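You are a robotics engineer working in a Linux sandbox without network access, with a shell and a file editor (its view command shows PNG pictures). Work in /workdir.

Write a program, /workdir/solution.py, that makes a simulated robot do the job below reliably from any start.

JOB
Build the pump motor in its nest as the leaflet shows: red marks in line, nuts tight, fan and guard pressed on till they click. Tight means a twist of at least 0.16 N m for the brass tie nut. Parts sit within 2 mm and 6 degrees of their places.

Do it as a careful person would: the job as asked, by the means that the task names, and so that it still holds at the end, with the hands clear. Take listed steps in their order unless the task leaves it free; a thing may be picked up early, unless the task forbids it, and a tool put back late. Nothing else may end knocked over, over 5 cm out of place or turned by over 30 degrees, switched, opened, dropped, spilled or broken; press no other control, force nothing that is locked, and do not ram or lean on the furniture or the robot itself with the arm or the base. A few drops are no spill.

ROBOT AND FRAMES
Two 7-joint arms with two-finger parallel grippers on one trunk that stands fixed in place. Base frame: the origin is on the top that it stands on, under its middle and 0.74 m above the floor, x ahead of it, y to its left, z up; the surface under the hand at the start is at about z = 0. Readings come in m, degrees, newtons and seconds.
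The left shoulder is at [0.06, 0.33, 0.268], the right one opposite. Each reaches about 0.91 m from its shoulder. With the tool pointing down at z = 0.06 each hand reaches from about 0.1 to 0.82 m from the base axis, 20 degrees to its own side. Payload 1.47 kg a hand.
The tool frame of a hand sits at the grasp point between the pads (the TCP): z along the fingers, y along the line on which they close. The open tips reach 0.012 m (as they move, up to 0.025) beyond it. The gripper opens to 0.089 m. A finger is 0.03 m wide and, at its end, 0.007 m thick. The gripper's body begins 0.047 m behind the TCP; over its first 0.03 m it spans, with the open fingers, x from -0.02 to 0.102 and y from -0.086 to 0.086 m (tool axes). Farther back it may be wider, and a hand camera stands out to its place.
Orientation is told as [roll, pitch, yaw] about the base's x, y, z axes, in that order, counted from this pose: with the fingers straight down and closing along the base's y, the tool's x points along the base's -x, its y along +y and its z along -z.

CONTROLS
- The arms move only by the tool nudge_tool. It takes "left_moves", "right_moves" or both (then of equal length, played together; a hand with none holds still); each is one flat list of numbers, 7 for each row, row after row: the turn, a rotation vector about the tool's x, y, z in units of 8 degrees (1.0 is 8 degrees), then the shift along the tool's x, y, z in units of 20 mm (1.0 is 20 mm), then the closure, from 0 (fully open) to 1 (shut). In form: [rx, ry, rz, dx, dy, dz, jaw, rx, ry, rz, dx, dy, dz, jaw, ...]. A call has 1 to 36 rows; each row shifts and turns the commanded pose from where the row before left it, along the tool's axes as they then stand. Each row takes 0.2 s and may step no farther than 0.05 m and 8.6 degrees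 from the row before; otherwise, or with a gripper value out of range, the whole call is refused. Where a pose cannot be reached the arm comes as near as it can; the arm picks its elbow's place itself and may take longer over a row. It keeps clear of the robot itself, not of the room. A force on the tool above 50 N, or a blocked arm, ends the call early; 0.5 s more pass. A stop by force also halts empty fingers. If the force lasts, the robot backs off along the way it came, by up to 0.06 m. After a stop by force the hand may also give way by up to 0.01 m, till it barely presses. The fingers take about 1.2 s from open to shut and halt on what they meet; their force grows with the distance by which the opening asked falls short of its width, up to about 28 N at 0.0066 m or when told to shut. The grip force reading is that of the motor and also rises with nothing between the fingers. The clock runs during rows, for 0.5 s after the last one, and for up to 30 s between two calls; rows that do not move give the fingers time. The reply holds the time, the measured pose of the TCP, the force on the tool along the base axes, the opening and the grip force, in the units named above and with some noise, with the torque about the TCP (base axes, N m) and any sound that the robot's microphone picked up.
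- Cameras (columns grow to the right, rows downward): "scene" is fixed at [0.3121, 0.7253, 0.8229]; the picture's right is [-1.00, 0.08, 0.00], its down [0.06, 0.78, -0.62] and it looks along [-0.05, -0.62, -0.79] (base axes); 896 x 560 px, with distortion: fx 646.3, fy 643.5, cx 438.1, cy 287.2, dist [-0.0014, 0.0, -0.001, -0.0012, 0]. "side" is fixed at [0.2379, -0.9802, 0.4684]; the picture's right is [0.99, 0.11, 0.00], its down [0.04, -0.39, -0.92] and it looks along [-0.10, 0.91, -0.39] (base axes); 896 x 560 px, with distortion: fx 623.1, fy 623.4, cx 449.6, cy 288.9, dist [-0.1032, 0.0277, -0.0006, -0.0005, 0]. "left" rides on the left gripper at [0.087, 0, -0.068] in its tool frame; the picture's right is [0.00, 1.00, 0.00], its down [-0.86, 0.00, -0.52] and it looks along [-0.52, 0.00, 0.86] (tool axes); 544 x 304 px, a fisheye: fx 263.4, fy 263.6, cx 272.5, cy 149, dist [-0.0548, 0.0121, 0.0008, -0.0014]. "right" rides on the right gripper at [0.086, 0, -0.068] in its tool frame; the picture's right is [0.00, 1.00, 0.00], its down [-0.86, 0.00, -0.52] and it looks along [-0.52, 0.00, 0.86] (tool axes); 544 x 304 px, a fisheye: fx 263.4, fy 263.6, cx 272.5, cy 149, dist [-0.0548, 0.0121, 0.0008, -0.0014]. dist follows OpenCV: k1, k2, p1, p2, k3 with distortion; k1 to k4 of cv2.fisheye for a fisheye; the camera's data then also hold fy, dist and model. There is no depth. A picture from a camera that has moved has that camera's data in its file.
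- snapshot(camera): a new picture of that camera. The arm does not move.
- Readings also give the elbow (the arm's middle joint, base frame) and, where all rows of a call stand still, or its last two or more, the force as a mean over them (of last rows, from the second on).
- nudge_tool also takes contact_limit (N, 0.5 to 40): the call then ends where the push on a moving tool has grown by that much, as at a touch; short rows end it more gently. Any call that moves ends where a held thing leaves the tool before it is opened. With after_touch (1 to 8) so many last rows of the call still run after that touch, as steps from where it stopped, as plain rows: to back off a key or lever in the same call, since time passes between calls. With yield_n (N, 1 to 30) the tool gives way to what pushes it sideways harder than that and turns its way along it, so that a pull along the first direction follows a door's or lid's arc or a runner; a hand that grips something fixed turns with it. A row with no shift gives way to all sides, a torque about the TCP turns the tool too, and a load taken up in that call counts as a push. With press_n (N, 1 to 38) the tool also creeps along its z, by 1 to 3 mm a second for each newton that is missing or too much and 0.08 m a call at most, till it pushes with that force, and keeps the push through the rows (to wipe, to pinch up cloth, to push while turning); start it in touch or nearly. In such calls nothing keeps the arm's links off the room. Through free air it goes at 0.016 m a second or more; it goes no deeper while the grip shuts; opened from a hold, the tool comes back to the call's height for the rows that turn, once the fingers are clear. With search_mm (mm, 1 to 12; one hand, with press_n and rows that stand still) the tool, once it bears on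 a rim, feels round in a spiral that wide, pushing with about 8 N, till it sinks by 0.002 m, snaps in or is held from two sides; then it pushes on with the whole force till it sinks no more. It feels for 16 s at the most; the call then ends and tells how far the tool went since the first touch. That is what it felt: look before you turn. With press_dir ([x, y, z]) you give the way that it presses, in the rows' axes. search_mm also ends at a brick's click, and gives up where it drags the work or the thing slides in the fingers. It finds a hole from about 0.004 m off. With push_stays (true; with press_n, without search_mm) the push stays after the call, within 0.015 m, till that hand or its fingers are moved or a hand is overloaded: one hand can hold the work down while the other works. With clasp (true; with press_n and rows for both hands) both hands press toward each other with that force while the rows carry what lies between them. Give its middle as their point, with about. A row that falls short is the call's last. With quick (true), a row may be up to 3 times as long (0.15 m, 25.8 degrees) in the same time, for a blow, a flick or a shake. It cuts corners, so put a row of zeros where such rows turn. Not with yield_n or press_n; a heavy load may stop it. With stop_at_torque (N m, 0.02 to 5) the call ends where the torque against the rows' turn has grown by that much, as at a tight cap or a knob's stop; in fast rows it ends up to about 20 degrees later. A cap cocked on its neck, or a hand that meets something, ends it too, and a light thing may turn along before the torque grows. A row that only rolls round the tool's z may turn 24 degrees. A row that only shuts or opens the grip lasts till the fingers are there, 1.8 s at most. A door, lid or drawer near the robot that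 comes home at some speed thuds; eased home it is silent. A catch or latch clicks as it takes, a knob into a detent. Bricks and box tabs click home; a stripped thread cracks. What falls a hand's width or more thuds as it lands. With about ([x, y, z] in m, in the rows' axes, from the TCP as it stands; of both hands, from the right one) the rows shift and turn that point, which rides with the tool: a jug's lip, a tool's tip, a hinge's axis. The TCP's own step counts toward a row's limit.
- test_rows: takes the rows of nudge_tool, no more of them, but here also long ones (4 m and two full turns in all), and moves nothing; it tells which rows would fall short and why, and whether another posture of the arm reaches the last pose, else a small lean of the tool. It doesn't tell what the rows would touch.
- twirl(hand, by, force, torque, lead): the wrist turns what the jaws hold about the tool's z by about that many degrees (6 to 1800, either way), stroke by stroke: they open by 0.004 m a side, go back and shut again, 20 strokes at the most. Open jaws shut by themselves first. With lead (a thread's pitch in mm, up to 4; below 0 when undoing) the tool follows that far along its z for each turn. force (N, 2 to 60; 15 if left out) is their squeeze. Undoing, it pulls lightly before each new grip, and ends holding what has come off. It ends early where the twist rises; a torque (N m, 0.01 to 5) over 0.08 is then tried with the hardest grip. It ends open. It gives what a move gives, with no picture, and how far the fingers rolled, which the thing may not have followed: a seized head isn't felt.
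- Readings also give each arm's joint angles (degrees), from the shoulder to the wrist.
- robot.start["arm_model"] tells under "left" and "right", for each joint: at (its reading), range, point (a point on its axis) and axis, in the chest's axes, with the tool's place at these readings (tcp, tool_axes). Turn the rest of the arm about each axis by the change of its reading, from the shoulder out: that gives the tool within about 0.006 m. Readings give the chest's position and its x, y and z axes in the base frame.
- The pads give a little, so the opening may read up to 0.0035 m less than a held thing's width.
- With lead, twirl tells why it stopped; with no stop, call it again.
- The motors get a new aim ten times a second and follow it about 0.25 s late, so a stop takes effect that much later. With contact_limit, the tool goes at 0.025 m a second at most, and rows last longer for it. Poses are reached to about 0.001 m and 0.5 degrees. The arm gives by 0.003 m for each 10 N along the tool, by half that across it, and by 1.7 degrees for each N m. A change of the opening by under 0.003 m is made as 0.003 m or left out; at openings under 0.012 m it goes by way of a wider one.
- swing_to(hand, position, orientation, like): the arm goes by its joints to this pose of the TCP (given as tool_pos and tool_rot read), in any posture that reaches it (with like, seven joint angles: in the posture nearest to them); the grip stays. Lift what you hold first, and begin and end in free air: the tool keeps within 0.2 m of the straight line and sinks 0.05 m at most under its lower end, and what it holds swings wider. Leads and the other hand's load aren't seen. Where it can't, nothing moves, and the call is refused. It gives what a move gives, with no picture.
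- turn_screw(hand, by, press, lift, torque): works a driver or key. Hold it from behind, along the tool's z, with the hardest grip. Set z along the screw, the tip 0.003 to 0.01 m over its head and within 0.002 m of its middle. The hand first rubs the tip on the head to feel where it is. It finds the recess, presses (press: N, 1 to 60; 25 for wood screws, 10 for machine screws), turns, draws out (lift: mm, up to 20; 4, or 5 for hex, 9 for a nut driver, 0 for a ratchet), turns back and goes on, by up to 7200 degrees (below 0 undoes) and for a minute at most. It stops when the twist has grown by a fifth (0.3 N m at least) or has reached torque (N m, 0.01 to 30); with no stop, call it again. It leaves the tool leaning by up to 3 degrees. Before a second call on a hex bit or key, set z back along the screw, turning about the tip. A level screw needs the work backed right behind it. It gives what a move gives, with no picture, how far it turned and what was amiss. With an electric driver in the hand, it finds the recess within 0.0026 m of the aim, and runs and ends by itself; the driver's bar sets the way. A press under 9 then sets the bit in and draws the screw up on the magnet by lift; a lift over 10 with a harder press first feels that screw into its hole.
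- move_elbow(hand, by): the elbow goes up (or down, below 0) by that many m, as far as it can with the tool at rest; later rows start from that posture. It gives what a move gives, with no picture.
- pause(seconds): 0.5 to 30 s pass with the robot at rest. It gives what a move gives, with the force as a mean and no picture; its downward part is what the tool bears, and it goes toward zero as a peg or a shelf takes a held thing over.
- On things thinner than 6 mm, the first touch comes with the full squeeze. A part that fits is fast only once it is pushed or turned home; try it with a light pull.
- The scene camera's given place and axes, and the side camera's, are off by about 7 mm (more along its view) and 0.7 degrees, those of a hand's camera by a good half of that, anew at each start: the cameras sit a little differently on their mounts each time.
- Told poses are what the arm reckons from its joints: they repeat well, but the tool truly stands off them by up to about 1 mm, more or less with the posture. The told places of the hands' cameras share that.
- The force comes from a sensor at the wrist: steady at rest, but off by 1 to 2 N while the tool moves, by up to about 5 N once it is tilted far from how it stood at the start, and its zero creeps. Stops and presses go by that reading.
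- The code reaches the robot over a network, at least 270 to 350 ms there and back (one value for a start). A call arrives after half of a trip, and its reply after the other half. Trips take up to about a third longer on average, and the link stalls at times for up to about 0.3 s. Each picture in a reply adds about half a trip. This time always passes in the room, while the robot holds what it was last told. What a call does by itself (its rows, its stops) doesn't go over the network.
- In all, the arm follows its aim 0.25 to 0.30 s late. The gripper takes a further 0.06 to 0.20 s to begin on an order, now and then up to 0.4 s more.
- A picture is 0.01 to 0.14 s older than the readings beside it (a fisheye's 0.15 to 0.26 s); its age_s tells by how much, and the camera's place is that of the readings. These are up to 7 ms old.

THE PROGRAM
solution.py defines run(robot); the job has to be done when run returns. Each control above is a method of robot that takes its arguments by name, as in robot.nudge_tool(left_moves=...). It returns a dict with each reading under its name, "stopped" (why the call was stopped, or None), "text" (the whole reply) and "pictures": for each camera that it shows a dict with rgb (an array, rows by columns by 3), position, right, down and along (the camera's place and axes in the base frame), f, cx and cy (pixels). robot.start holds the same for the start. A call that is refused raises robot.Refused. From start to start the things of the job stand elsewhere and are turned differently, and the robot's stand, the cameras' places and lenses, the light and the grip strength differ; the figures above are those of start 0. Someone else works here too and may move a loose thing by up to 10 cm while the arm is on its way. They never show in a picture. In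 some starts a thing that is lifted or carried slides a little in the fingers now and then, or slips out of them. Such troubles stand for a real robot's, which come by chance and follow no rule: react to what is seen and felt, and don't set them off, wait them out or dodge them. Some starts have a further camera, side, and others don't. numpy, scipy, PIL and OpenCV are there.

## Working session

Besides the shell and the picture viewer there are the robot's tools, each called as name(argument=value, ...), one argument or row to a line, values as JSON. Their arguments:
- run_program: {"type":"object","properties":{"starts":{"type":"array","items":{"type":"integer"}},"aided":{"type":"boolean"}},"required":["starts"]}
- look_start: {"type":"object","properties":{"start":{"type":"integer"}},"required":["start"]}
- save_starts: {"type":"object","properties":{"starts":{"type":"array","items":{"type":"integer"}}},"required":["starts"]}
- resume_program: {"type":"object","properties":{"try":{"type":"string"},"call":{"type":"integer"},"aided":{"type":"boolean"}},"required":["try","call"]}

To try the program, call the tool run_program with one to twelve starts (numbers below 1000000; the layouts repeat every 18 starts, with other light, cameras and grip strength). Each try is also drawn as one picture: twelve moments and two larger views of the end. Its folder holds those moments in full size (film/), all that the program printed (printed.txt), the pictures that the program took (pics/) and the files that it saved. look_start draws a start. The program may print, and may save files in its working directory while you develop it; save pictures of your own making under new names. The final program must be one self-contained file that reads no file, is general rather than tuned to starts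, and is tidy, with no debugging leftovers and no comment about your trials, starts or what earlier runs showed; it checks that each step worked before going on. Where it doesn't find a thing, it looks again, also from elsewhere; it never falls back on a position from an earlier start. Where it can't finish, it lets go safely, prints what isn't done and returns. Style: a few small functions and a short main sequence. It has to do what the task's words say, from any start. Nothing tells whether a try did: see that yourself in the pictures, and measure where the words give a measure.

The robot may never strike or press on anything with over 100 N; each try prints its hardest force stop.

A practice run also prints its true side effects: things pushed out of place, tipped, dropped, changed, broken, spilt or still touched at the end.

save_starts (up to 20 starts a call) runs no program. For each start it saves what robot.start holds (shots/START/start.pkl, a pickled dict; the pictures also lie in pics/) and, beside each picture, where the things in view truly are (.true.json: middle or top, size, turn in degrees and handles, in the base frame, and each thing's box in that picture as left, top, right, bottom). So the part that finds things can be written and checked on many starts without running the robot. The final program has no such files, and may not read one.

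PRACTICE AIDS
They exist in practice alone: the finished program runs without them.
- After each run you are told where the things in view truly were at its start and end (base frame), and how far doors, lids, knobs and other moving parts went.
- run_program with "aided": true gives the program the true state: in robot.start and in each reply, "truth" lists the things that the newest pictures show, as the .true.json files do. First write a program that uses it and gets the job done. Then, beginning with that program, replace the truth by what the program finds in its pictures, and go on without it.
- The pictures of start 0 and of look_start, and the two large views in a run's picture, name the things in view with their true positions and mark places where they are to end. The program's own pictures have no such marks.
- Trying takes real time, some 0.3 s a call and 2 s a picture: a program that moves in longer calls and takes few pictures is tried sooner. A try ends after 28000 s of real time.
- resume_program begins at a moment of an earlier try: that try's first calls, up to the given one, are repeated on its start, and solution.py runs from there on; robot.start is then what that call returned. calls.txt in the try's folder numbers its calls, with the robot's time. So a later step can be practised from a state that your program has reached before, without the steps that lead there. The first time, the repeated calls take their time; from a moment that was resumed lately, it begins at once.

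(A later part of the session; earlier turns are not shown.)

```bash
cd /workdir; cat src/p3*
```

```text
# ---------------------------------------------------------------- the parts and their places

ANY_WAY = tuple(range(0, 360, 15))
ACROSS_STUDS = (90, 270)


def tube(colour, radii, heights, at=(0, 0)):
    return *at, *radii, *heights, colour


@dataclass(eq=False)
class Kind:
    """A kind of part, in mm, in a frame at its foot: x toward the red marks, y along the studs."""
    name: str
    tubes: list             # upright tubes that fill it out: x, y, inner and outer radius, bottom, top, colour
    outline: np.ndarray     # its sharp edges as seen from above
    width: float            # between the pads
    tips: float             # the height of the fingertips on it
    band: tuple             # the heights between which the pads can hold it
    ledge: float = -99      # the top of a wider portion that the fingers have to stay above
    middle: float = 0       # x of the point between the pads
    headings: tuple = ANY_WAY
    period: int = 0         # the turn after which it looks the same; 0 if it is round
    reversible: bool = False
    hole: int = SHADOW      # the colour that shows through it
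    rest: np.ndarray = field(default_factory=frame)     # how it lies on the bench

    @property
    def height(self):
        return max(each[5] for each in self.tubes) * MM

    @property
    def radius(self):
        return max(np.hypot(x, y) + outer for x, y, _, outer, *_ in self.tubes) * MM

    def skin(self):
        """Points on the outside of its tubes, at most about 8 mm apart."""
        return MM * np.array([np.array([x, y, z]) + outer * direction(degrees)
                              for x, y, _, outer, bottom, top, _ in self.tubes
                              for z in np.linspace(bottom, top, 2 + int((top - bottom) / 12))
                              for degrees in np.arange(0, 360, 90 if outer < 6 else 30 if outer < 18 else 15)])

    def tipped(self, tilt):
        """The ways in which it may lie on the bench with its axis at a tilt."""
        turns = [turn([0, 1, 0], tilt) @ turn(UP, spin) for spin in range(0, self.period if tilt < 180 else 0, 90) or [0]]
        return [frame(-np.min(self.skin @ axes[2]) * UP, axes) for axes in turns]

    @property
    def standing(self):
        """Its usual way of lying, and ways of leaning on something."""
        return [self.rest] + self.tipped(30)

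    @property
    def any_way(self):
        return self.standing + self.tipped(90) + ([] if self.reversible else self.tipped(180))


def rims(z, *radii):
    return np.concatenate([rim(radius, z) for radius in radii])


def ring(name, radii, colours, height, tips, hole=SHADOW):
    tubes = [tube(colour, pair, (0, height)) for colour, pair in zip(colours, itertools.pairwise(radii))]
    return Kind(name, tubes, rims(height, *radii), 2 * radii[-1], tips, (0, height), reversible=True, hole=hole)


SHIELD = Kind(
    "end shield",
    [tube(METAL, (0, 31), (0, 22))] + [tube(METAL, (0, radius), (0, top), (0, side * y)) for side in (1, -1)
                                       for radius, top, y in ((11, 10, 33), (11.5, 10, 42), (3, 77, 44))],
    np.concatenate([rims(22, 31, 28.8), rim(24.9, 18), rims(16, 16, 14), rim(6.8, 6),
                    mirrored(edge((11, 34), (11, 50), 10), edge((8, 53), (3, 53), 10), signs=ALL_ROUND)]),
    width=62, tips=11, band=(4, 22), headings=ACROSS_STUDS, period=180)
BEARING = ring("black-sealed bearing", (5, 7.6, 10.4, 12.7), (METAL, BLACK, METAL), 8, tips=2.8)
STATOR = Kind(
    "stator", [tube(BLACK, (17, 28), (8, 38.2)), tube(COPPER, (19.3, 24), (0, 46.5))],
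    np.concatenate([rim(27.9, 38.2), rims(47, 19.3, 22.1)]), width=56, tips=20, band=(8, 38), reversible=True)
ROTOR = Kind(
    "rotor", [tube(METAL, (0, 15.2), (13, 39)), tube(METAL, (0, 5), (0, 105))], np.concatenate([rim(15.15, 39), rim(4.7, 105)]),
    width=10, tips=83, band=(45, 105), ledge=44)
SPACER = ring("brass spacer", (5.2, 7.85), (BRASS,), 15, tips=8)
CRANKCASE = Kind(
    "crankcase",
    [tube(METAL, (9, 31), (0, 28))] + [tube(METAL, radii, heights, (x, side * y)) for side in (1, -1) for radii, heights, x, y in (
        ((0, 10), (16, 28), 0, 32), ((3.1, 10.5), (16, 28), 0, 43.5), ((0, 2), (17, 25), -33, 17.3), ((0, 2), (17, 25), -40, 17.3),
        ((0, 3), (17, 45), -46.4, 16.5), ((0, 3), (17, 45), -46.4, 11), ((0, 3), (17, 38), -46.4, 3.5))],
    np.concatenate([rims(28, 28.7, 16, 14), rim(9, 21), mirrored(
        rim(31.1, 28, span=(0, 65)), rim(31.1, 28, span=(112, 140)), rim(3.1, 28, middle=(0, 44)),
        edge((10, 33), (10, 50), 28), edge((7, 53), (-7, 53), 28), edge((-10, 50), (-10, 33), 28),
        edge((-30, 15.5), (-42, 15.5), 25), edge((-28, 19), (-42, 19), 25), edge((-48.8, 0), (-48.8, 7), 38),
        edge((-43.6, 0), (-43.6, 7), 38), edge((-49, 18), (-49, 9), 45), edge((-43.8, 9), (-43.8, 18), 45),
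        edge((-44, 19.2), (-49, 19.2), 45))]),
    width=80, tips=17, band=(14, 28), middle=-9, headings=ACROSS_STUDS, period=360)
NUT = Kind(
    "brass tie nut", [tube(BRASS, (2.8, 10.3), (3, 14)), tube(BRASS, (2.8, 7), (0, 3))], rims(14, 10.3, 2.8),
    width=20.6, tips=4, band=(3, 14))
ECCENTRIC = Kind(
    "eccentric",
    [tube(BLACK, (0, radius), (1, 8), (x, side * y)) for side in (1, -1)
     for radius, x, y in ((9, 9, 12), (9, 14, 5), (7, 1, 10))]
    + [tube(BLACK, (4.8, 13), (1, 8), (-1, 0)), tube(METAL, (6, 10), (8, 16), (-3, 0)), tube(METAL, (4.8, 7), (0, 16))]
    + [tube(RED, (0, 2.3), (1, 8.5), (x, 0)) for x in (18.5, 22)],
    np.concatenate([rim(10, 16, middle=(-3, 0)), rim(4.8, 16), mirrored(
        rim(24, 8, span=(0, 62)), edge((8.8, 21.4), (-6, 13), 8), *(edge((x, 2), (x + 5, 2), 8.3) for x in (17, 17.8, 18.6)))]),
    width=20, tips=9.5, band=(9, 16), ledge=8, middle=-3, period=360)
RED_BEARING = ring("red-sealed bearing", (9.9, 12, 14, 15.75), (METAL, RED, METAL), 8, tips=2.5, hole=SHADE)
ROD = Kind(
    "piston rod",
    [tube(METAL, (16.7, 19.3), (0, 8))] + [tube(METAL, (0, 4.6), (1, 7), (x, 0)) for x in (-23, -30, -37, -44, -51)]
    + [tube(COPPER, (0, 2.7), (4 - half, 4 + half), (-57, y)) for y, half in ((-14, 9), (-7, 15), (0, 17), (7, 15), (14, 9))],
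    np.concatenate([rim(19.2, 8, span=(-155, 155)), rim(16.7, 8), mirrored(
        edge((-22, 4.6), (-50, 4.6), 7), edge((-54.2, 0), (-54.2, 5), 20.7), edge((-59.6, 5), (-59.6, 0), 20.7))]),
    width=39, tips=2.2, band=(0, 8), headings=(0, 180), period=360, reversible=True, hole=SHADE,
    rest=frame(3.3 * MM * UP, turn([0, 1, 0], 9.6)))
COLLAR = ring("blue collar", (5, 10.9), (BLUE,), 10, tips=2.5)
FAN = Kind(
    "fan", [tube(METAL, (4.75, 24.4), (0, 14))],
    rims(14, 24.4, 22.4, 10, 4.75), width=48.8, tips=4, band=(0, 14), reversible=True)
GUARD = Kind(
    "guard",
    [tube(BLACK, (25.2, 31.9), (51, 54.4)), tube(BLACK, (0, 11.9), (51, 66))]
    + [tube(BLACK, radii, (51, 52.8)) for radii in ((15.3, 17.3), (20.4, 22.3))]
    + [tube(BLACK, (0, 3), (0, 52), 30 * direction(degrees)[:2]) for degrees in range(45, 360, 90)],
    np.concatenate([rims(54.4, 31.9, 25.2), rim(11.9, 66),
                    mirrored(edge((10.5, 8.4), (18.5, 16.4), 53), edge((16.4, 18.5), (8.4, 10.5), 53), signs=ALL_ROUND)]),
    width=24, tips=56, band=(55, 66), ledge=54.4, period=90, hole=SHADE)


@dataclass(eq=False, frozen=True)
class Thing:
    """A part and where it is."""
    kind: Kind
    pose: np.ndarray

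    @property
    def position(self):
        return self.pose[:3, 3]

    @property
    def centre(self):
        return carry(self.pose, self.kind.height / 2 * UP)

    @property
    def flipped(self):
        return Thing(self.kind, self.pose @ frame(sum(self.kind.band) * MM * UP, turn([1, 0, 0], 180)))

    @property
    def levelled(self):
        return Thing(self.kind, upright(self.position * [1, 1, 0], yaw_of(self.pose)) @ self.kind.rest)

    @property
    def aslant(self):
        """By how many degrees it is off its usual way of lying."""
        return float(np.degrees(np.arccos(np.clip(self.pose[2, :3] @ self.kind.rest[2, :3], -1, 1))))

    @property
    def plain(self):
        """Whether it lies on the bare bench in its usual way."""
        return self.aslant < 3.5 and self.position[2] - self.kind.rest[2, 3] < 2 * MM

    def balls(self):
        return np.column_stack([carry(self.pose, self.kind.skin), np.full(len(self.kind.skin), 2 * MM)])

    def cylinders(self):
        """Upright cylinders round it: x, y, radius, bottom, top."""
        tilt, rows = np.radians(tilt_of(self.pose)), []
        for x, y, _, outer, bottom, top, _ in self.kind.tubes:
            count = 1 + int((top - bottom) * np.sin(tilt) / 8)
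            length = (top - bottom) / count
            half = length / 2 * abs(np.cos(tilt)) + outer * np.sin(tilt)
            for z in bottom + length * (np.arange(count) + 0.5):
                at = carry(self.pose, np.array([x, y, z]) * MM) / MM
                rows.append((*at[:2], np.hypot(outer, length / 2 * np.sin(tilt)), at[2] - half, at[2] + half))
        return np.array(rows) * MM


@dataclass(eq=False)
class Step:
    """A step of the leaflet. Places are in mm, in the frame of the motor on the bench."""
    kind: Kind
    place: tuple            # of the part's foot when it is home
    entry: float            # the height of its foot where it first meets the motor
    drop: float = 0         # how far short of home the fingers let it go
    headings: tuple = ANY_WAY

    @property
    def seat(self):
        return upright(np.array(self.place) * MM)


NUT_STEPS = [Step(NUT, (0, y, 78), 87, drop=6.5) for y in (44, -44)]
ECCENTRIC_STEP = Step(ECCENTRIC, (0, 0, 80), 122)
STEPS = [
    Step(SHIELD, (0, 0, 10), 18, headings=ACROSS_STUDS),
    Step(BEARING, (0, 0, 21), 26, drop=2.3, headings=ACROSS_STUDS),
    Step(STATOR, (0, 0, 18), 32, headings=ACROSS_STUDS),
    Step(ROTOR, (0, 0, 17), 54),
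    Step(SPACER, (0, 0, 56), 122, drop=2),
    Step(CRANKCASE, (0, 0, 51), 72),
    *NUT_STEPS,
    Step(BEARING, (0, 0, 72), 122, drop=4.3),
    ECCENTRIC_STEP,
    Step(RED_BEARING, (-3, 0, 88), 96),
    Step(ROD, (-3, 0, 88), 97),
    Step(COLLAR, (0, 0, 96), 122),
    Step(FAN, (0, 0, 106), 122),
    Step(GUARD, (0, 0, 74), 82),
]

# ---------------------------------------------------------------- recognising parts

def aspect(kind, pose, eye):
    """How a part looks to a hand camera at a place: points in its own frame, and the tone to be expected at each."""
    centre, size = kind.height / 2 * UP, np.hypot(kind.radius, kind.height / 2) + 5 * MM
    eye, step = carry(inv(pose), eye), np.clip(size / 32, 0.5 * MM, 1.2 * MM)
    distance = norm(eye - centre)
    axes = Rotation.align_vectors(eye - centre, UP)[0].as_matrix()
    rays = centre + grid([0, 0, 0], size, step) @ axes.T - eye
    rays /= norm(rays, axis=-1, keepdims=True)
    depth, colours, sure = np.full(rays.shape[:2], np.inf), np.full(rays.shape[:2], BENCH), np.ones(rays.shape[:2], bool)
    for *sizes, colour in kind.tubes:
        reached, normals = meet_tube(eye, rays, *np.array(sizes) * MM)
        mirrors_bench = (rays - 2 * normals * np.sum(rays * normals, -1, keepdims=True)) @ pose[2, :3] < 0.1
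        nearer = reached < depth
        depth[nearer], colours[nearer] = reached[nearer], colour
        sure[nearer] = ~(mirrors_bench[nearer] & (colour in (METAL, BRASS)))
    missed = np.isinf(depth)
    colours[missed & ndimage.binary_fill_holes(~missed)] = kind.hole
    away, nearest = ndimage.distance_transform_edt(missed, return_indices=True)
    tones = tone(cv2.GaussianBlur(PALETTE[colours], (0, 0), distance / 260 / step))
    chosen = np.random.default_rng(0).permutation(np.flatnonzero(sure & ((away * step < 5 * MM) | (colours != BENCH))))[:400]
    points = eye + rays * depth[tuple(nearest)][..., None]
    return points.reshape(-1, 3)[chosen], tones.reshape(-1, 3)[chosen], (colours >= SHADE).ravel()[chosen]


def meet_tube(eye, rays, x, y, inner, outer, bottom, top):
    """How far rays go till they meet an upright tube (infinite if they miss it), and its normals there."""
    start, flat = eye[:2] - (x, y), rays[..., :2]
    a, b = np.sum(flat ** 2, -1) + 1e-12, flat @ start

    def crossings(radius):
        with np.errstate(invalid="ignore"):
            root = np.sqrt(b ** 2 - a * (start @ start - radius ** 2))
        return (-b - root) / a, (-b + root) / a

    (enter, leave), (bore, wall) = crossings(outer), crossings(inner)
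    near, far = np.sort((np.array([bottom, top])[:, None, None] - eye[2]) / (rays[..., 2] + 1e-12), 0)
    reached = np.maximum(enter, near)
    reached = np.where((reached > bore) & (reached < wall), wall, reached)
    radial = start + flat * reached[..., None]
    normals = np.where((reached == near)[..., None], UP, np.dstack([radial / (norm(radial, axis=-1, keepdims=True) + 1e-12), 0 * a]))
    return np.where(reached <= np.minimum(leave, far), reached, np.inf), normals


def likeness(view, poses, points, tones, ground):
    """How well a view agrees with a part's aspect at each of many poses: 1 if fully, 0 if only by chance."""
    pixels = view.pixels(carry(poses, points))
    seen, plain, clear = (sample(image, pixels) for image in (view.usable, view.tones, view.cleared))

    def discord(roll):
        misses = np.where(np.roll(ground, roll)[:, None], clear, plain) - np.roll(tones, roll, 0)
        return np.sum(seen * (1 - np.exp(-np.einsum("pnc,pnc->pn", misses, misses))), 1) + 1e-6

    return (1 - 2 * discord(0) / (discord(1) + discord(2))) * np.minimum(1, 1.3 * seen.mean(1))


def refine(views, thing, spreads, rounds=4, count=60):
    """The likeness and the place of a part near a given one. Spreads (mm, degrees) are along the base's axes."""
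    aspects = [aspect(thing.kind, thing.pose, view.eye) for view in views]
    dice, middle, spreads = np.random.default_rng(0), np.zeros(6), np.array(spreads, float)
    pivot, idle = frame(thing.centre), thing.pose[:3, 2] * (thing.kind.period == 0)
    for _ in range(rounds):
        values = middle + np.vstack([np.zeros(6), dice.normal(0, spreads, (count, 6))])
        values[:, 3:] -= np.outer(values[:, 3:] @ idle, idle)
        poses = pivot @ motions(values) @ inv(pivot) @ thing.pose
        scores = np.mean([likeness(view, poses, *each) for view, each in zip(views, aspects)], 0)
        best = values[np.argsort(-scores)[:count // 8]]
        middle, spreads = best.mean(0), 0.3 * spreads + 0.8 * best.std(0)
    return scores.max(), Thing(thing.kind, poses[scores.argmax()])


def correlate(shown, points, tones, half):
    """How well tones at level points (in cells) go with a map of tones, at each shift."""
    shown, pattern = shown - tones.mean(0), np.zeros((2 * half + 1, 2 * half + 1, 4), np.float32)
    tones = tones - tones.mean(0)
    np.add.at(pattern, tuple(np.round(points + half).astype(int).T[:2]), np.c_[tones, np.ones(len(tones))])
    spread = cv2.matchTemplate(np.sum(shown ** 2, -1), pattern[..., 3], cv2.TM_CCORR) + np.sum(tones ** 2)
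    return 2 * cv2.matchTemplate(shown, pattern[..., :3], cv2.TM_CCORR) / spread


def candidates(view, kind, rest, middle, reach):
    """The likeliest places, within reach of a spot, of a part that rests in a given way."""
    points, tones, _ = aspect(kind, rest, 2 * view.eye[2] * UP)
    points, step = carry(rest, points), view.eye[2] / 170
    half = int(norm(points[:, :2], axis=1).max() / step) + 2
    spots = grid([*middle[:2], np.median(points[:, 2])], reach + half * step, step)
    pixels, spots = view.pixels(spots), spots[half:-half, half:-half]
    turns, found = range(0, 360 if 15 < tilt_of(rest) < 165 else kind.period, 12) or [0], []
    for image, expected in ((view.tones, tones), (view.cleared, cleared(tones))):
        shown = sample(image * view.usable[..., None], pixels)
        scores = [correlate(shown, points @ turn(UP, -degrees) / step, expected, half) for degrees in turns]
        best, scores = np.argmax(scores, 0), np.max(scores, 0) * (norm((spots - middle)[..., :2], axis=-1) < reach)
        for _ in range(2):
            peak = np.unravel_index(scores.argmax(), scores.shape)
            found.append((scores[peak], Thing(kind, upright(spots[peak] * [1, 1, 0], turns[best[peak]]) @ rest)))
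            scores[norm(spots - spots[peak], axis=-1) < 0.018] = 0
    return [each for each in found if each[0] > 0.3]


def best_views(views, thing, count):
    """The views that show a part best."""
    def worth(view):
        seen = sample(view.usable, view.pixels(thing.balls[:, :3])).mean()
        return (seen > 0.5) * seen ** 2 * (view.eye[2] / norm(view.eye - thing.position)) ** 4 / view.eye[2]

    return [view for view in sorted(views, key=worth, reverse=True)[:count] if worth(view) > 0]


def recognise(views, kind, rests, searches):
    """Places of a kind of part with their likeness, best first. A search is a view, a spot and a reach."""
    found = []
    for rest in rests:
        proposed = [each for view, *where in searches for each in candidates(view, kind, rest, *where)]
        tried = []
        for _, thing in sorted(proposed, key=lambda each: -each[0]):
            showing = best_views(views, thing, 3)
            new = all(np.sum(np.abs(thing.pose - each.pose)[:2] * [0.02, 0, 0.02, 1]) > 0.012 for each in tried)
            if showing and new and len(tried) < min(2 + len(searches), 8):
                tried.append(thing)
                found.append(refine(showing, thing, (2, 2, 0, 0, 0, 6), 3, 40))
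    return sorted(found, key=lambda each: -each[0])
```

```bash
cd /workdir; cat src/p4* src/p5*
```

```text
# ---------------------------------------------------------------- hand and arm

WIDEST = 0.089
CAMERA = np.array([0.087, 0.0, -0.068])
TOLD_ZERO = np.diag([-1.0, 1.0, -1.0])


def tip_reach(gap):
    """How far the fingertips stand beyond the TCP at an opening; they swing on 57 mm links."""
    return 0.0253 - 0.057 + np.sqrt(0.057 ** 2 - (gap / 2 - 0.0085) ** 2)


def finger_boxes(gap):
    """The corners of boxes round the pads and the links behind them, in the tool frame."""
    tip, half = tip_reach(gap), gap / 2
    boxes = [((-15.5, 15.5), (0, 7.5), (-40, 0.5)), ((-10, 10), (0, 14), (-45, -9)), ((-10, 10), (0, 45), (-70, -42))]
    return [np.array([(x * MM, side * (half + y * MM), tip + z * MM) for x, y, z in itertools.product(*box)])
            for side in (1, -1) for box in boxes]


@functools.cache
def hand_balls(gap):
    """Balls (x, y, z, radius) that fill out the hand, in the tool frame."""
    finger = [(x, 3.5, z, 4) for x in (-11.5, -4, 4, 11.5) for z in (-4, -14, -28)]
    finger += [(0, 7, -16, 7), (0, 7, -30, 9), (0, 18, -48, 12), (0, 36, -66, 13)]
    body = [(0, y, -70, 26) for y in (-27, 0, 27)] + [(0, y, -120, 37) for y in (-18, 18)]
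    body += [(0, 0, -170, 42), (0, 0, -230, 48), (58, 0, -102, 12), (89, 0, -81, 20), (-48, 0, -91, 17), (-48, 0, -110, 17)]
    finger = np.array(finger) * MM + [0, gap / 2, tip_reach(gap), 0]
    return np.concatenate([finger, finger * [1, -1, 1, 1], np.array(body) * MM])


def hand_shape(gap, load=None):
    return np.concatenate([hand_balls(round(gap, 3)), load.balls]) if load else hand_balls(round(gap, 3))


def moved_balls(pose, balls):
    return np.column_stack([carry(pose, balls[:, :3]), balls[:, 3]])


class Arm:
    """One arm: its readings, its kinematics and its plain moves."""

    def __init__(self, cell, name):
        self.cell, self.name = cell, name
        start = cell.robot.start
        model = start["arm_model"][name]
        chest = frame(start["chest position"], np.array(start["chest axes"]).T)
        self.at, self.limits = np.array(model["at"]), np.array(model["range"])
        self.points, self.axes = carry(chest, model["point"]), np.array(model["axis"]) @ chest[:3, :3].T
        self.tool = chest @ frame(model["tcp"], np.array(model["tool_axes"]).T)
        self.shoulder = self.points[0]
        self.side = np.sign(self.shoulder[1])
        self.asked_gap = WIDEST
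        self.mount = inv(self.pose) @ told_place(start["pictures"][name])
        self.held, self.way = None, []      # the part in the tool's frame; the points that lead back up to free air
        self.parked = self.gripping = False

    def read(self, what):
        return self.cell.reading[f"{self.name}_{what}"]

    @property
    def pose(self):
        turned = Rotation.from_euler("xyz", self.read("tool_rot"), degrees=True)
        return frame(self.read("tool_pos"), turned.as_matrix() @ TOLD_ZERO)

    @property
    def joints(self):
        return np.array(self.read("joint angles"))

    @property
    def gap(self):
        return self.read("finger_gap")

    @property
    def load(self):
        """The held part where it is now."""
        return Thing(self.held.kind, self.pose @ self.held.pose)

    @property
    def shape(self):
        return hand_shape(self.asked_gap, self.held)

    def off(self, pose):
        return norm(self.pose[:3, 3] - pose[:3, 3])

    def chain(self, joints):
        """The tool's pose, and each joint's point and axis, at these joint angles."""
        moved, points, axes = np.eye(4), [], []
        for point, axis, change in zip(self.points, self.axes, joints - self.at):
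            points.append(carry(moved, point))
            axes.append(moved[:3, :3] @ axis)
            turned = turn(axis, change)
            moved = moved @ frame(point - turned @ point, turned)
        return moved @ self.tool, np.array(points), np.array(axes)

    def solve(self, pose, joints):
        """Joint angles for a pose, from a first guess whose third joint stays; or None."""
        free = [0, 1, 3, 4, 5, 6]
        for _ in range(20):
            tool, points, axes = self.chain(joints)
            miss = np.r_[pose[:3, 3] - tool[:3, 3], 0.3 * cv2.Rodrigues(pose[:3, :3] @ tool[:3, :3].T)[0][:, 0]]
            if norm(miss) < 0.3 * MM:
                return wrap(joints - self.limits.mean(1)) + self.limits.mean(1)
            slopes = np.c_[np.cross(axes, tool[:3, 3] - points), 0.3 * axes][free]
            step = np.degrees(np.linalg.solve(slopes @ slopes.T + 1e-5 * np.eye(6), slopes @ miss))
            joints[free] += step * min(1.0, 25 / np.abs(step).max())
        return None

    def posture(self, pose, cramped=False):
        """Joint angles for a pose, well within their ranges and, unless it may be cramped, with the elbow high; or None."""
        if norm(carry(pose, [0, 0, -0.247]) - self.shoulder) > 0.71:
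            return None
        toward, sense = bearing(pose[:3, 3] - self.shoulder), np.sign(self.axes[0, 2])
        roll = sense * wrap(toward - yaw_of(pose))
        for swivel in (0, 25, -25) + (50, -50, 75, -75) * cramped:
            joints = self.solve(pose, np.array([sense * toward - swivel, 0, swivel, 120, 0, 60, roll]))
            if joints is not None:
                spare = np.minimum(joints - self.limits[:, 0], self.limits[:, 1] - joints)
                if np.all(spare > [5, 5, 5, 0.5, 75, 5, 10]) and (cramped or joints[1] > -68) and joints[3] > 42:
                    return joints
        return None

    def balls(self, joints, shape=None):
        """Balls that fill out the hand with its load, and balls for the links."""
        tool, points, _ = self.chain(joints)
        shoulder, elbow, wrist = points[1], points[3], points[5]
        links = [(*(a + t * (b - a)), 0.065) for a, b in ((shoulder, elbow), (elbow, wrist)) for t in (0.33, 0.66, 1)]
        return moved_balls(tool, self.shape if shape is None else shape), np.array(links)

    def cylinders(self, joints):
        """Cylinders for the room that this arm claims from the other."""
        x, y, z, radius = np.concatenate(self.balls(joints)).T
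        return np.column_stack([x, y, radius + 0.04, z - radius - 0.04, z + radius + 0.04])[radius > 0.005]

    def swing(self, pose, joints):
        told = Rotation.from_matrix(pose[:3, :3] @ TOLD_ZERO).as_euler("xyz", degrees=True)
        self.parked = False
        return self.cell.call("swing_to", hand=self.name, position=pose[:3, 3].tolist(),
                              orientation=told.tolist(), like=joints.tolist())

    def rows(self, start, pose, step, most_turn=8):
        """Rows for a straight move."""
        shift = pose[:3, 3] - start[:3, 3]
        spin = np.degrees(cv2.Rodrigues(start[:3, :3].T @ pose[:3, :3])[0][:, 0])
        count = int(np.clip(np.ceil(norm(shift) / step), max(1, np.ceil(norm(spin) / most_turn)), 30))
        rows, axes = [], start[:3, :3]
        for _ in range(count):
            rows += [*(spin / count / 8), *(axes.T @ shift / count / 0.02), self.closure]
            axes = axes @ turn(spin / count, 1)
        return [float(value) for value in rows]

    @property
    def closure(self):
        return 1.0 if self.gripping else float(np.clip(1 - self.asked_gap / WIDEST, 0, 1))

    def still(self, count):
        return [0.0, 0.0, 0.0, 0.0, 0.0, 0.0, self.closure] * count

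    def nudge(self, rows, **options):
        return self.cell.call("nudge_tool", **{f"{self.name}_moves": rows}, **options)

    def move(self, pose, step=0.04, rest=0, **options):
        return self.nudge(self.rows(self.pose, pose, step) + self.still(rest), **options)

    def rise(self, height, step=0.04, **options):
        return self.move(shifted(self.pose, height * UP), step, **options)

    def can_follow(self, poses, *row):
        rows = [value for start, end in itertools.pairwise([self.pose, *poses]) for value in self.rows(start, end, *row)]
        return "fall short" not in self.cell.robot.test_rows(**{f"{self.name}_moves": rows})["text"]

    def may_follow(self, joints, poses):
        """False where it can be told from here that the arm couldn't follow some poses from a posture."""
        sweep = [self.chain(each)[0] for each in np.linspace(self.joints, joints, 10)[1:]]
        return self.can_follow(sweep + poses, 1, 90) or not self.can_follow(sweep, 1, 90)

    def descend(self, poses):
        """Follows poses down from free air, and keeps the way back."""
        for pose in poses:
            self.way.insert(0, self.pose[:3, 3])
            stopped = self.off(pose) > 2 * MM and self.move(pose, 5 * MM, contact_limit=10)["stopped"]
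            if stopped or self.off(pose) > 5 * MM:
                raise Mishap(f"the {self.name} hand was held up on its way down")

    def withdraw(self, but=0):
        """Goes back up to free air the way it came, but for its last so many legs."""
        while len(self.way) > but:
            pose = frame(self.way[0], self.pose[:3, :3])
            for _ in range(2):
                if self.off(pose) < 2 * MM or not self.move(pose, 0.015)["stopped"]:
                    break
            self.way.pop(0)

    def open_to(self, gap):
        self.asked_gap, self.gripping, self.held = min(gap, WIDEST), False, None
        return self.nudge(self.still(1))

    def grip(self):
        self.gripping = True
        self.nudge(self.still(2))
        self.asked_gap = self.gap

    def check_hold(self):
        """Notices when the held part has slipped out."""
        if self.held and self.gap < self.asked_gap - 4 * MM:
            load, held, self.held = self.load, self.held, None
            self.nudge(self.still(6))
            self.asked_gap = self.gap
            if self.gap < 3 * MM or self.way:
                self.cell.lost.append(load)
                self.open_to(load.kind.width * MM + 0.006)
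                raise Mishap(f"the {load.kind.name} slipped out of the fingers")
            self.held = held

    def look(self):
        """A picture from the hand's camera, once the arm has come to rest."""
        self.nudge(self.still(1))
        picture = self.cell.robot.snapshot(camera=self.name)["pictures"][self.name]
        return View(picture, self)


# ---------------------------------------------------------------- the work cell

# Obstacles are upright cylinders: x, y, radius, bottom, top.
MAST = np.array([(0, 0, 0.049, 0, 0.085)]
                + [(x, 0, 0.031, 0.083, 0.112) for x in np.linspace(-0.085, 0.05, 6)]
                + [(0.01 - 0.18 * z, 0, 0.025, z - 0.03, z + 0.03) for z in np.arange(0.14, 0.8, 0.06)])
ARM_FOOT = np.array([(0, 0, 0.065, 0, 0.015), (0, 0, 0.05, 0, 0.2), (0, 0, 0.07, 0.2, 0.33), (-0.06, 0, 0.025, 0, 0.07)])
UPPER_ARM = np.array([(0, 0, 0.1, 0.2, 0.55)])
LEAFLET = np.array([0.193, 0.42, 0.265])
WALL_BEHIND_NEST = 0.46
LEAST_ROOM = 0.012
JOINT_SWEEP = np.radians([0.5, 0.5, 0.3, 0.4, 0.25, 0.3, 0.1])
CHART_STEP = 5 * MM
CHART = grid([0.25, 0, 0], 0.85, CHART_STEP)


def distance_to(balls, cylinders):
    """The room that is left between each ball and its nearest cylinder."""
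    aside = np.hypot(balls[:, :1] - cylinders[:, 0], balls[:, 1:2] - cylinders[:, 1]) - cylinders[:, 2]
    above = np.maximum(balls[:, 2:3] - cylinders[:, 4], cylinders[:, 3] - balls[:, 2:3])
    room = np.where((aside > 0) & (above > 0), np.hypot(aside, above), np.maximum(aside, above))
    return room.min(1) - balls[:, 3]


def filling(cylinders):
    """Balls that fill out cylinders."""
    return np.array([(x, y, z, radius) for x, y, radius, bottom, top in cylinders
                     for z in np.linspace(bottom, top, 2 + int((top - bottom) / radius))])


class Cell:
    """The robot and what it knows of the bench."""

    def __init__(self, robot):
        self.robot, self.reading = robot, robot.start
        self.arms = [Arm(self, name) for name in ("left", "right")]
        self.nest = self.leaflet = self.motor = None
        self.things = []        # the loose parts whose places are known
        self.lost = []          # where parts were last that have to be looked for
        self.built = []         # the parts that are home
        self.spoilt = []        # arms and tool poses with which a grasp failed
        self.refused = []       # arms and places that they couldn't swing to
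        self.doubts = 0         # how often the part in question didn't show where it was thought to be
        self.clicks = 0
        self.shown = None       # the latest view of the motor past an empty hand
        self.covered = np.ones(CHART.shape[:2], np.float32)     # 0 where the bench was seen bare

    def call(self, control, **arguments):
        self.reading = getattr(self.robot, control)(**arguments)
        self.clicks += "snap" in self.reading["text"].partition("heard")[2]
        for arm in self.arms:
            arm.check_hold()
        return self.reading

    def other(self, arm):
        return self.arms[arm is self.arms[0]]

    @property
    def ceiling(self):
        """The height that clears every loose part, wherever it stands."""
        return max(step.kind.height for step in STEPS[min(len(self.built), len(STEPS) - 1):]) + 6 * MM

    def step_of(self, kind):
        return next(step for step in STEPS[len(self.built):] if step.kind is kind)

    def obstacles(self, things=(), arm=None):
        """Cylinders for the robot's stand and some things. A swinging arm keeps off its own foot, and well off the other."""
        feet = [ARM_FOOT + [*each.shoulder[:2], (0.015 if each is arm else 0.04) * bool(arm), 0, 0] for each in self.arms]
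        return np.concatenate([MAST] + feet + [thing.cylinders for thing in things])

    def shunned(self, arm):
        """Cylinders for what the robot keeps an arm clear of even in slow moves."""
        return np.concatenate([MAST, np.concatenate([ARM_FOOT, UPPER_ARM]) + [*self.other(arm).shoulder[:2], 0, 0, 0]])

    def others(self, thing=None):
        return [each for each in self.things + self.built if each is not thing]

    def screen(self, view, sought=None):
        """Leaves the robot, the leaflet and the known parts out of a view, and charts the bench that it shows."""
        deep, wide, high = LEAFLET
        face = [(deep * (up - 1) / 2, aside * wide, up * high)
                for up in np.linspace(0.06, 0.94, 12) for aside in np.linspace(-0.465, 0.465, 16)]
        view.hide(np.column_stack([carry(self.leaflet, face), np.full(len(face), 0.02)]))
        view.hide(filling(self.obstacles(self.others(sought))))
        for arm in self.arms:
            view.hide(arm.balls(arm.joints)[1][:6 - 2 * (arm is view.arm)])
        self.chart(copy.copy(view))
        return view

    def chart(self, view):
        """Notes where a view shows bare bench. The bench under a part that lies plainly on it counts as bare."""
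        view.usable = view.usable.copy()
        for thing in self.others() + [arm.load for arm in self.arms if arm.held]:
            view.hide(filling(thing.cylinders) + [0, 0, 0, 4 * MM])
        near = norm(CHART[..., :2] - view.eye[:2], axis=-1) < 0.65 * view.eye[2]
        bare, seen = view.bare(CHART[near])
        covered, points = np.where(seen, ~bare, self.covered[near]), np.c_[CHART[near], 0 * seen]
        for thing in self.things:
            covered *= not thing.plain or distance_to(points, thing.cylinders * [1, 1, 1, 0, 1]) > 4 * MM
        self.covered[near] = covered

    def crowding(self, balls):
        """The share of the low ones among these balls that come down on something else than bare bench."""
        low = balls[balls[:, 2] - balls[:, 3] < 0.03]
        around = low[:, None, :2] + (low[:, None, 3:] + 2 * MM) * [(1, 0), (-1, 0), (0, 1), (0, -1)]
        return float(np.mean(sample(self.covered, (around - CHART[0, 0, :2])[..., ::-1] / CHART_STEP))) if len(low) else 0.0

    def room_at_wall(self, balls):
        """The room that is left to the wall and to the leaflet before it."""
        x, y, z = carry(inv(self.leaflet), balls[:, :3]).T
        deep, wide, high = LEAFLET
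        slope = (z * deep - (x + deep / 2) * high) / np.hypot(deep, high)
        leaflet = np.max([slope, np.abs(y) - wide / 2, z - high, np.abs(x) - deep / 2], 0) - 0.012
        wall = WALL_BEHIND_NEST - carry(inv(self.nest), balls[:, :3])[:, 0]
        return float(np.min(np.minimum(wall, leaflet) - balls[:, 3]))

    def room(self, arm, joints, obstacles, floor, shape=None):
        """The least room that an arm has in a posture."""
        hand, links = arm.balls(joints, shape)
        outer = np.concatenate([hand, links[3:]])
        return min(distance_to(outer, obstacles).min(), self.room_at_wall(np.concatenate([hand, links])),
                   np.min(outer[:, 2] - outer[:, 3]) - floor)

    def posture(self, arm, pose, obstacles, floor, margin, shape=None, cramped=False):
        """A posture for a pose with so much room all round, or None."""
        if distance_to(moved_balls(pose, arm.shape if shape is None else shape), obstacles).min() < margin:
            return None
        joints = arm.posture(pose, cramped)
        return joints if joints is not None and self.room(arm, joints, obstacles, floor, shape) >= margin else None

    def reaches(self, arm, pose, shape):
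        """Whether an arm can creep to a pose, however near its own foot that is."""
        return self.posture(arm, pose, self.shunned(arm), -5 * MM, 0, shape, cramped=True) is not None

    def refuses(self, arm, pose):
        return any(by is arm and norm(pose[:3, 3] - place) < 0.03 for by, place in self.refused)

    def aloft(self, arm, pose, shape=None):
        """A posture for a pose in free air, or None."""
        if self.refuses(arm, pose):
            return None
        return self.posture(arm, pose, self.obstacles(self.built, arm), self.ceiling, LEAST_ROOM, shape)

    def gateway(self, arm, pose, shape):
        """A pose that an arm can swing to, level with a given one and near it, and its posture; or None."""
        post = min(self.obstacles(), key=lambda cylinder: apart(cylinder, pose[:3, 3]) - cylinder[2])
        for aside, askew in [(0, 0), *itertools.product((0.04, 0.08, 0.12), (0, 40, -40))]:
            gate = shifted(pose, aside * direction(bearing(pose[:2, 3] - post[:2]) + askew))
            joints = self.aloft(arm, gate, shape)
            if joints is not None:
                return gate, joints
        return None

    def route(self, arm, pose, joints):
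        """Postures that lead an arm to a pose by free ways: straight, over the top, or round about."""
        other, floor = self.other(arm), self.ceiling
        obstacles = np.concatenate([self.obstacles(self.built, arm), other.cylinders(other.joints)])
        ends = [(end, self.room(arm, end, obstacles, floor) - 0.004) for end in (arm.joints, joints)]

        def free(stops, margin):
            for a, b in itertools.pairwise(stops):
                for between in np.linspace(a, b, 3 + int(np.abs(b - a) @ JOINT_SWEEP / 0.025))[1:]:
                    needed = min(margin, *(room + 0.04 * np.abs(between - end) @ JOINT_SWEEP for end, room in ends))
                    if self.room(arm, between, obstacles, floor) < needed:
                        return False
            return True

        for height in (0, 0.17, 0.22, 0.27, 0.33):
            stops = [arm.posture(shifted(end, (height - end[2, 3]) * UP))
                     for end in (arm.pose, pose) if end[2, 3] < height - 0.02]
            stops = [arm.joints] + [stop for stop in stops if stop is not None] + [joints]
            if not any(self.refuses(arm, arm.chain(stop)[0]) for stop in stops[1:-1]) and free(stops, 0.02):
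                return stops
        trees, dice = ([[arm.joints]], [[joints]]), np.random.default_rng(0)
        for attempt in range(300):
            toward = (arm.joints[0] + dice.uniform() * (joints[0] - arm.joints[0])) * np.sign(arm.axes[0, 2])
            toward += dice.normal(0, 10 + attempt / 10)
            place = arm.shoulder * [1, 1, 0] + dice.uniform(0.14, 0.45) * direction(toward) + dice.uniform(0.17, 0.5) * UP
            between = tool_pose(place, toward + dice.uniform(-160, 160))
            stop = None if self.refuses(arm, between) else arm.posture(between)
            margin = 0.02 if attempt < 60 else LEAST_ROOM
            if stop is None or self.room(arm, stop, obstacles, floor) < margin:
                continue
            joined = []
            for tree in trees:
                nearest = sorted(tree, key=lambda way: np.abs(way[-1] - stop).sum() + 40 * len(way))[:2]
                way = next((way for way in nearest if free([way[-1], stop], margin)), None)
                if way is not None:
                    tree.append(way + [stop])
                    joined.append(way)
            if len(joined) == 2:
                return joined[0] + [stop] + joined[1][::-1]
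        return None

    def travel(self, arm, pose, joints):
        """Swings an arm to a pose. Tells whether it got there."""
        stops = self.route(arm, pose, joints)
        for a, b in itertools.pairwise(stops or []):
            for stop in np.linspace(a, b, 2 + int(abs(b[0] - a[0]) / 80))[1:]:
                goal = pose if np.allclose(stop, joints) else arm.chain(stop)[0]
                try:
                    if arm.swing(goal, stop)["stopped"]:
                        return False
                except self.robot.Refused:
                    self.refused.append((arm, goal[:3, 3]))
                    return False
        return stops is not None and arm.off(pose) < 5 * MM

    def parkings(self, arm):
        """Poses and postures out of the way, as far to the arm's own side as the wall allows."""
        inward = bearing(self.nest[:3, 3] - arm.shoulder)
        for toward, radius in itertools.product((95, 70, 45, 20, 0, -20, -40), (0.42, 0.3)):
            sweep = [arm.shoulder + radius * direction(on) for on in np.linspace(inward, arm.side * toward, 8)]
            if self.room_at_wall(np.array([(x, y, 0.4, 0.09) for x, y, _ in sweep])) < 0:
                continue
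            for twist in (0, 90, -90):
                pose = tool_pose(sweep[-1] * [1, 1, 0] + 0.38 * UP, arm.side * toward + twist)
                joints = self.posture(arm, pose, self.obstacles((), arm), self.ceiling, 0.03)
                if joints is not None:
                    yield pose, joints
                    break

    def make_way(self, arm, joints):
        """Parks the other arm. Tells whether it is clear of this one's next posture."""
        other = self.other(arm)

        def apart_at(posture):
            return distance_to(np.concatenate(arm.balls(joints)), other.cylinders(posture)).min() > 0.02

        if not (other.parked and apart_at(other.joints)):
            spots = itertools.islice((spot for spot in self.parkings(other) if apart_at(spot[1])), 3)
            other.parked = any(self.travel(other, *spot) for spot in spots)
        return apart_at(other.joints)

    def look_at(self, target, higher=0.0, places=None, arms=None, headings=range(0, 360, 30)):
        """A screened view of a point from as straight above as can be, or None.

        Places for the camera are: how far aside, toward where, and how much higher still."""
        if places is None:
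            places = [(0, 0, 0), (0, 0, 0.04), (0, 0, 0.1), *itertools.product((0.05, 0.1, 0.16), range(0, 360, 45), (0, 0.06))]
        options, failures = [], 0
        for arm, heading, (aside, toward, still_higher) in itertools.product(arms or self.arms, headings, places):
            eye = np.r_[target[:2], self.ceiling + 0.135 + higher + still_higher] + aside * direction(toward)
            pitch = 20 + 50 * higher + np.degrees(np.arctan2((target - eye) @ direction(heading), eye[2] - target[2]))
            roll = abs(wrap(heading - bearing(target - arm.shoulder)))
            cost = 10 * aside + 8 * still_higher + 0.3 * arm.parked + roll / 500 + abs(apart(target, arm.shoulder) - 0.38) / 2
            options.append((cost, arm, eye, tool_pose([0, 0, 0], heading, pitch)))
        for _, arm, eye, pose in sorted(options, key=lambda option: option[0]):
            pose, sight = shifted(pose, eye - carry(pose, CAMERA)), np.linspace(eye, target, 24)
            sight = np.column_stack([sight, np.full(len(sight), 0.012)])[sight[:, 2] > target[2] + 0.04]
            joints = self.aloft(arm, pose) if distance_to(sight, self.obstacles(self.built)).min() > 0 else None
            if joints is None:
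                continue
            if self.make_way(arm, joints) and self.travel(arm, pose, joints):
                return self.screen(arm.look())
            failures += 1
            if failures == 8:
                break
        return None
```

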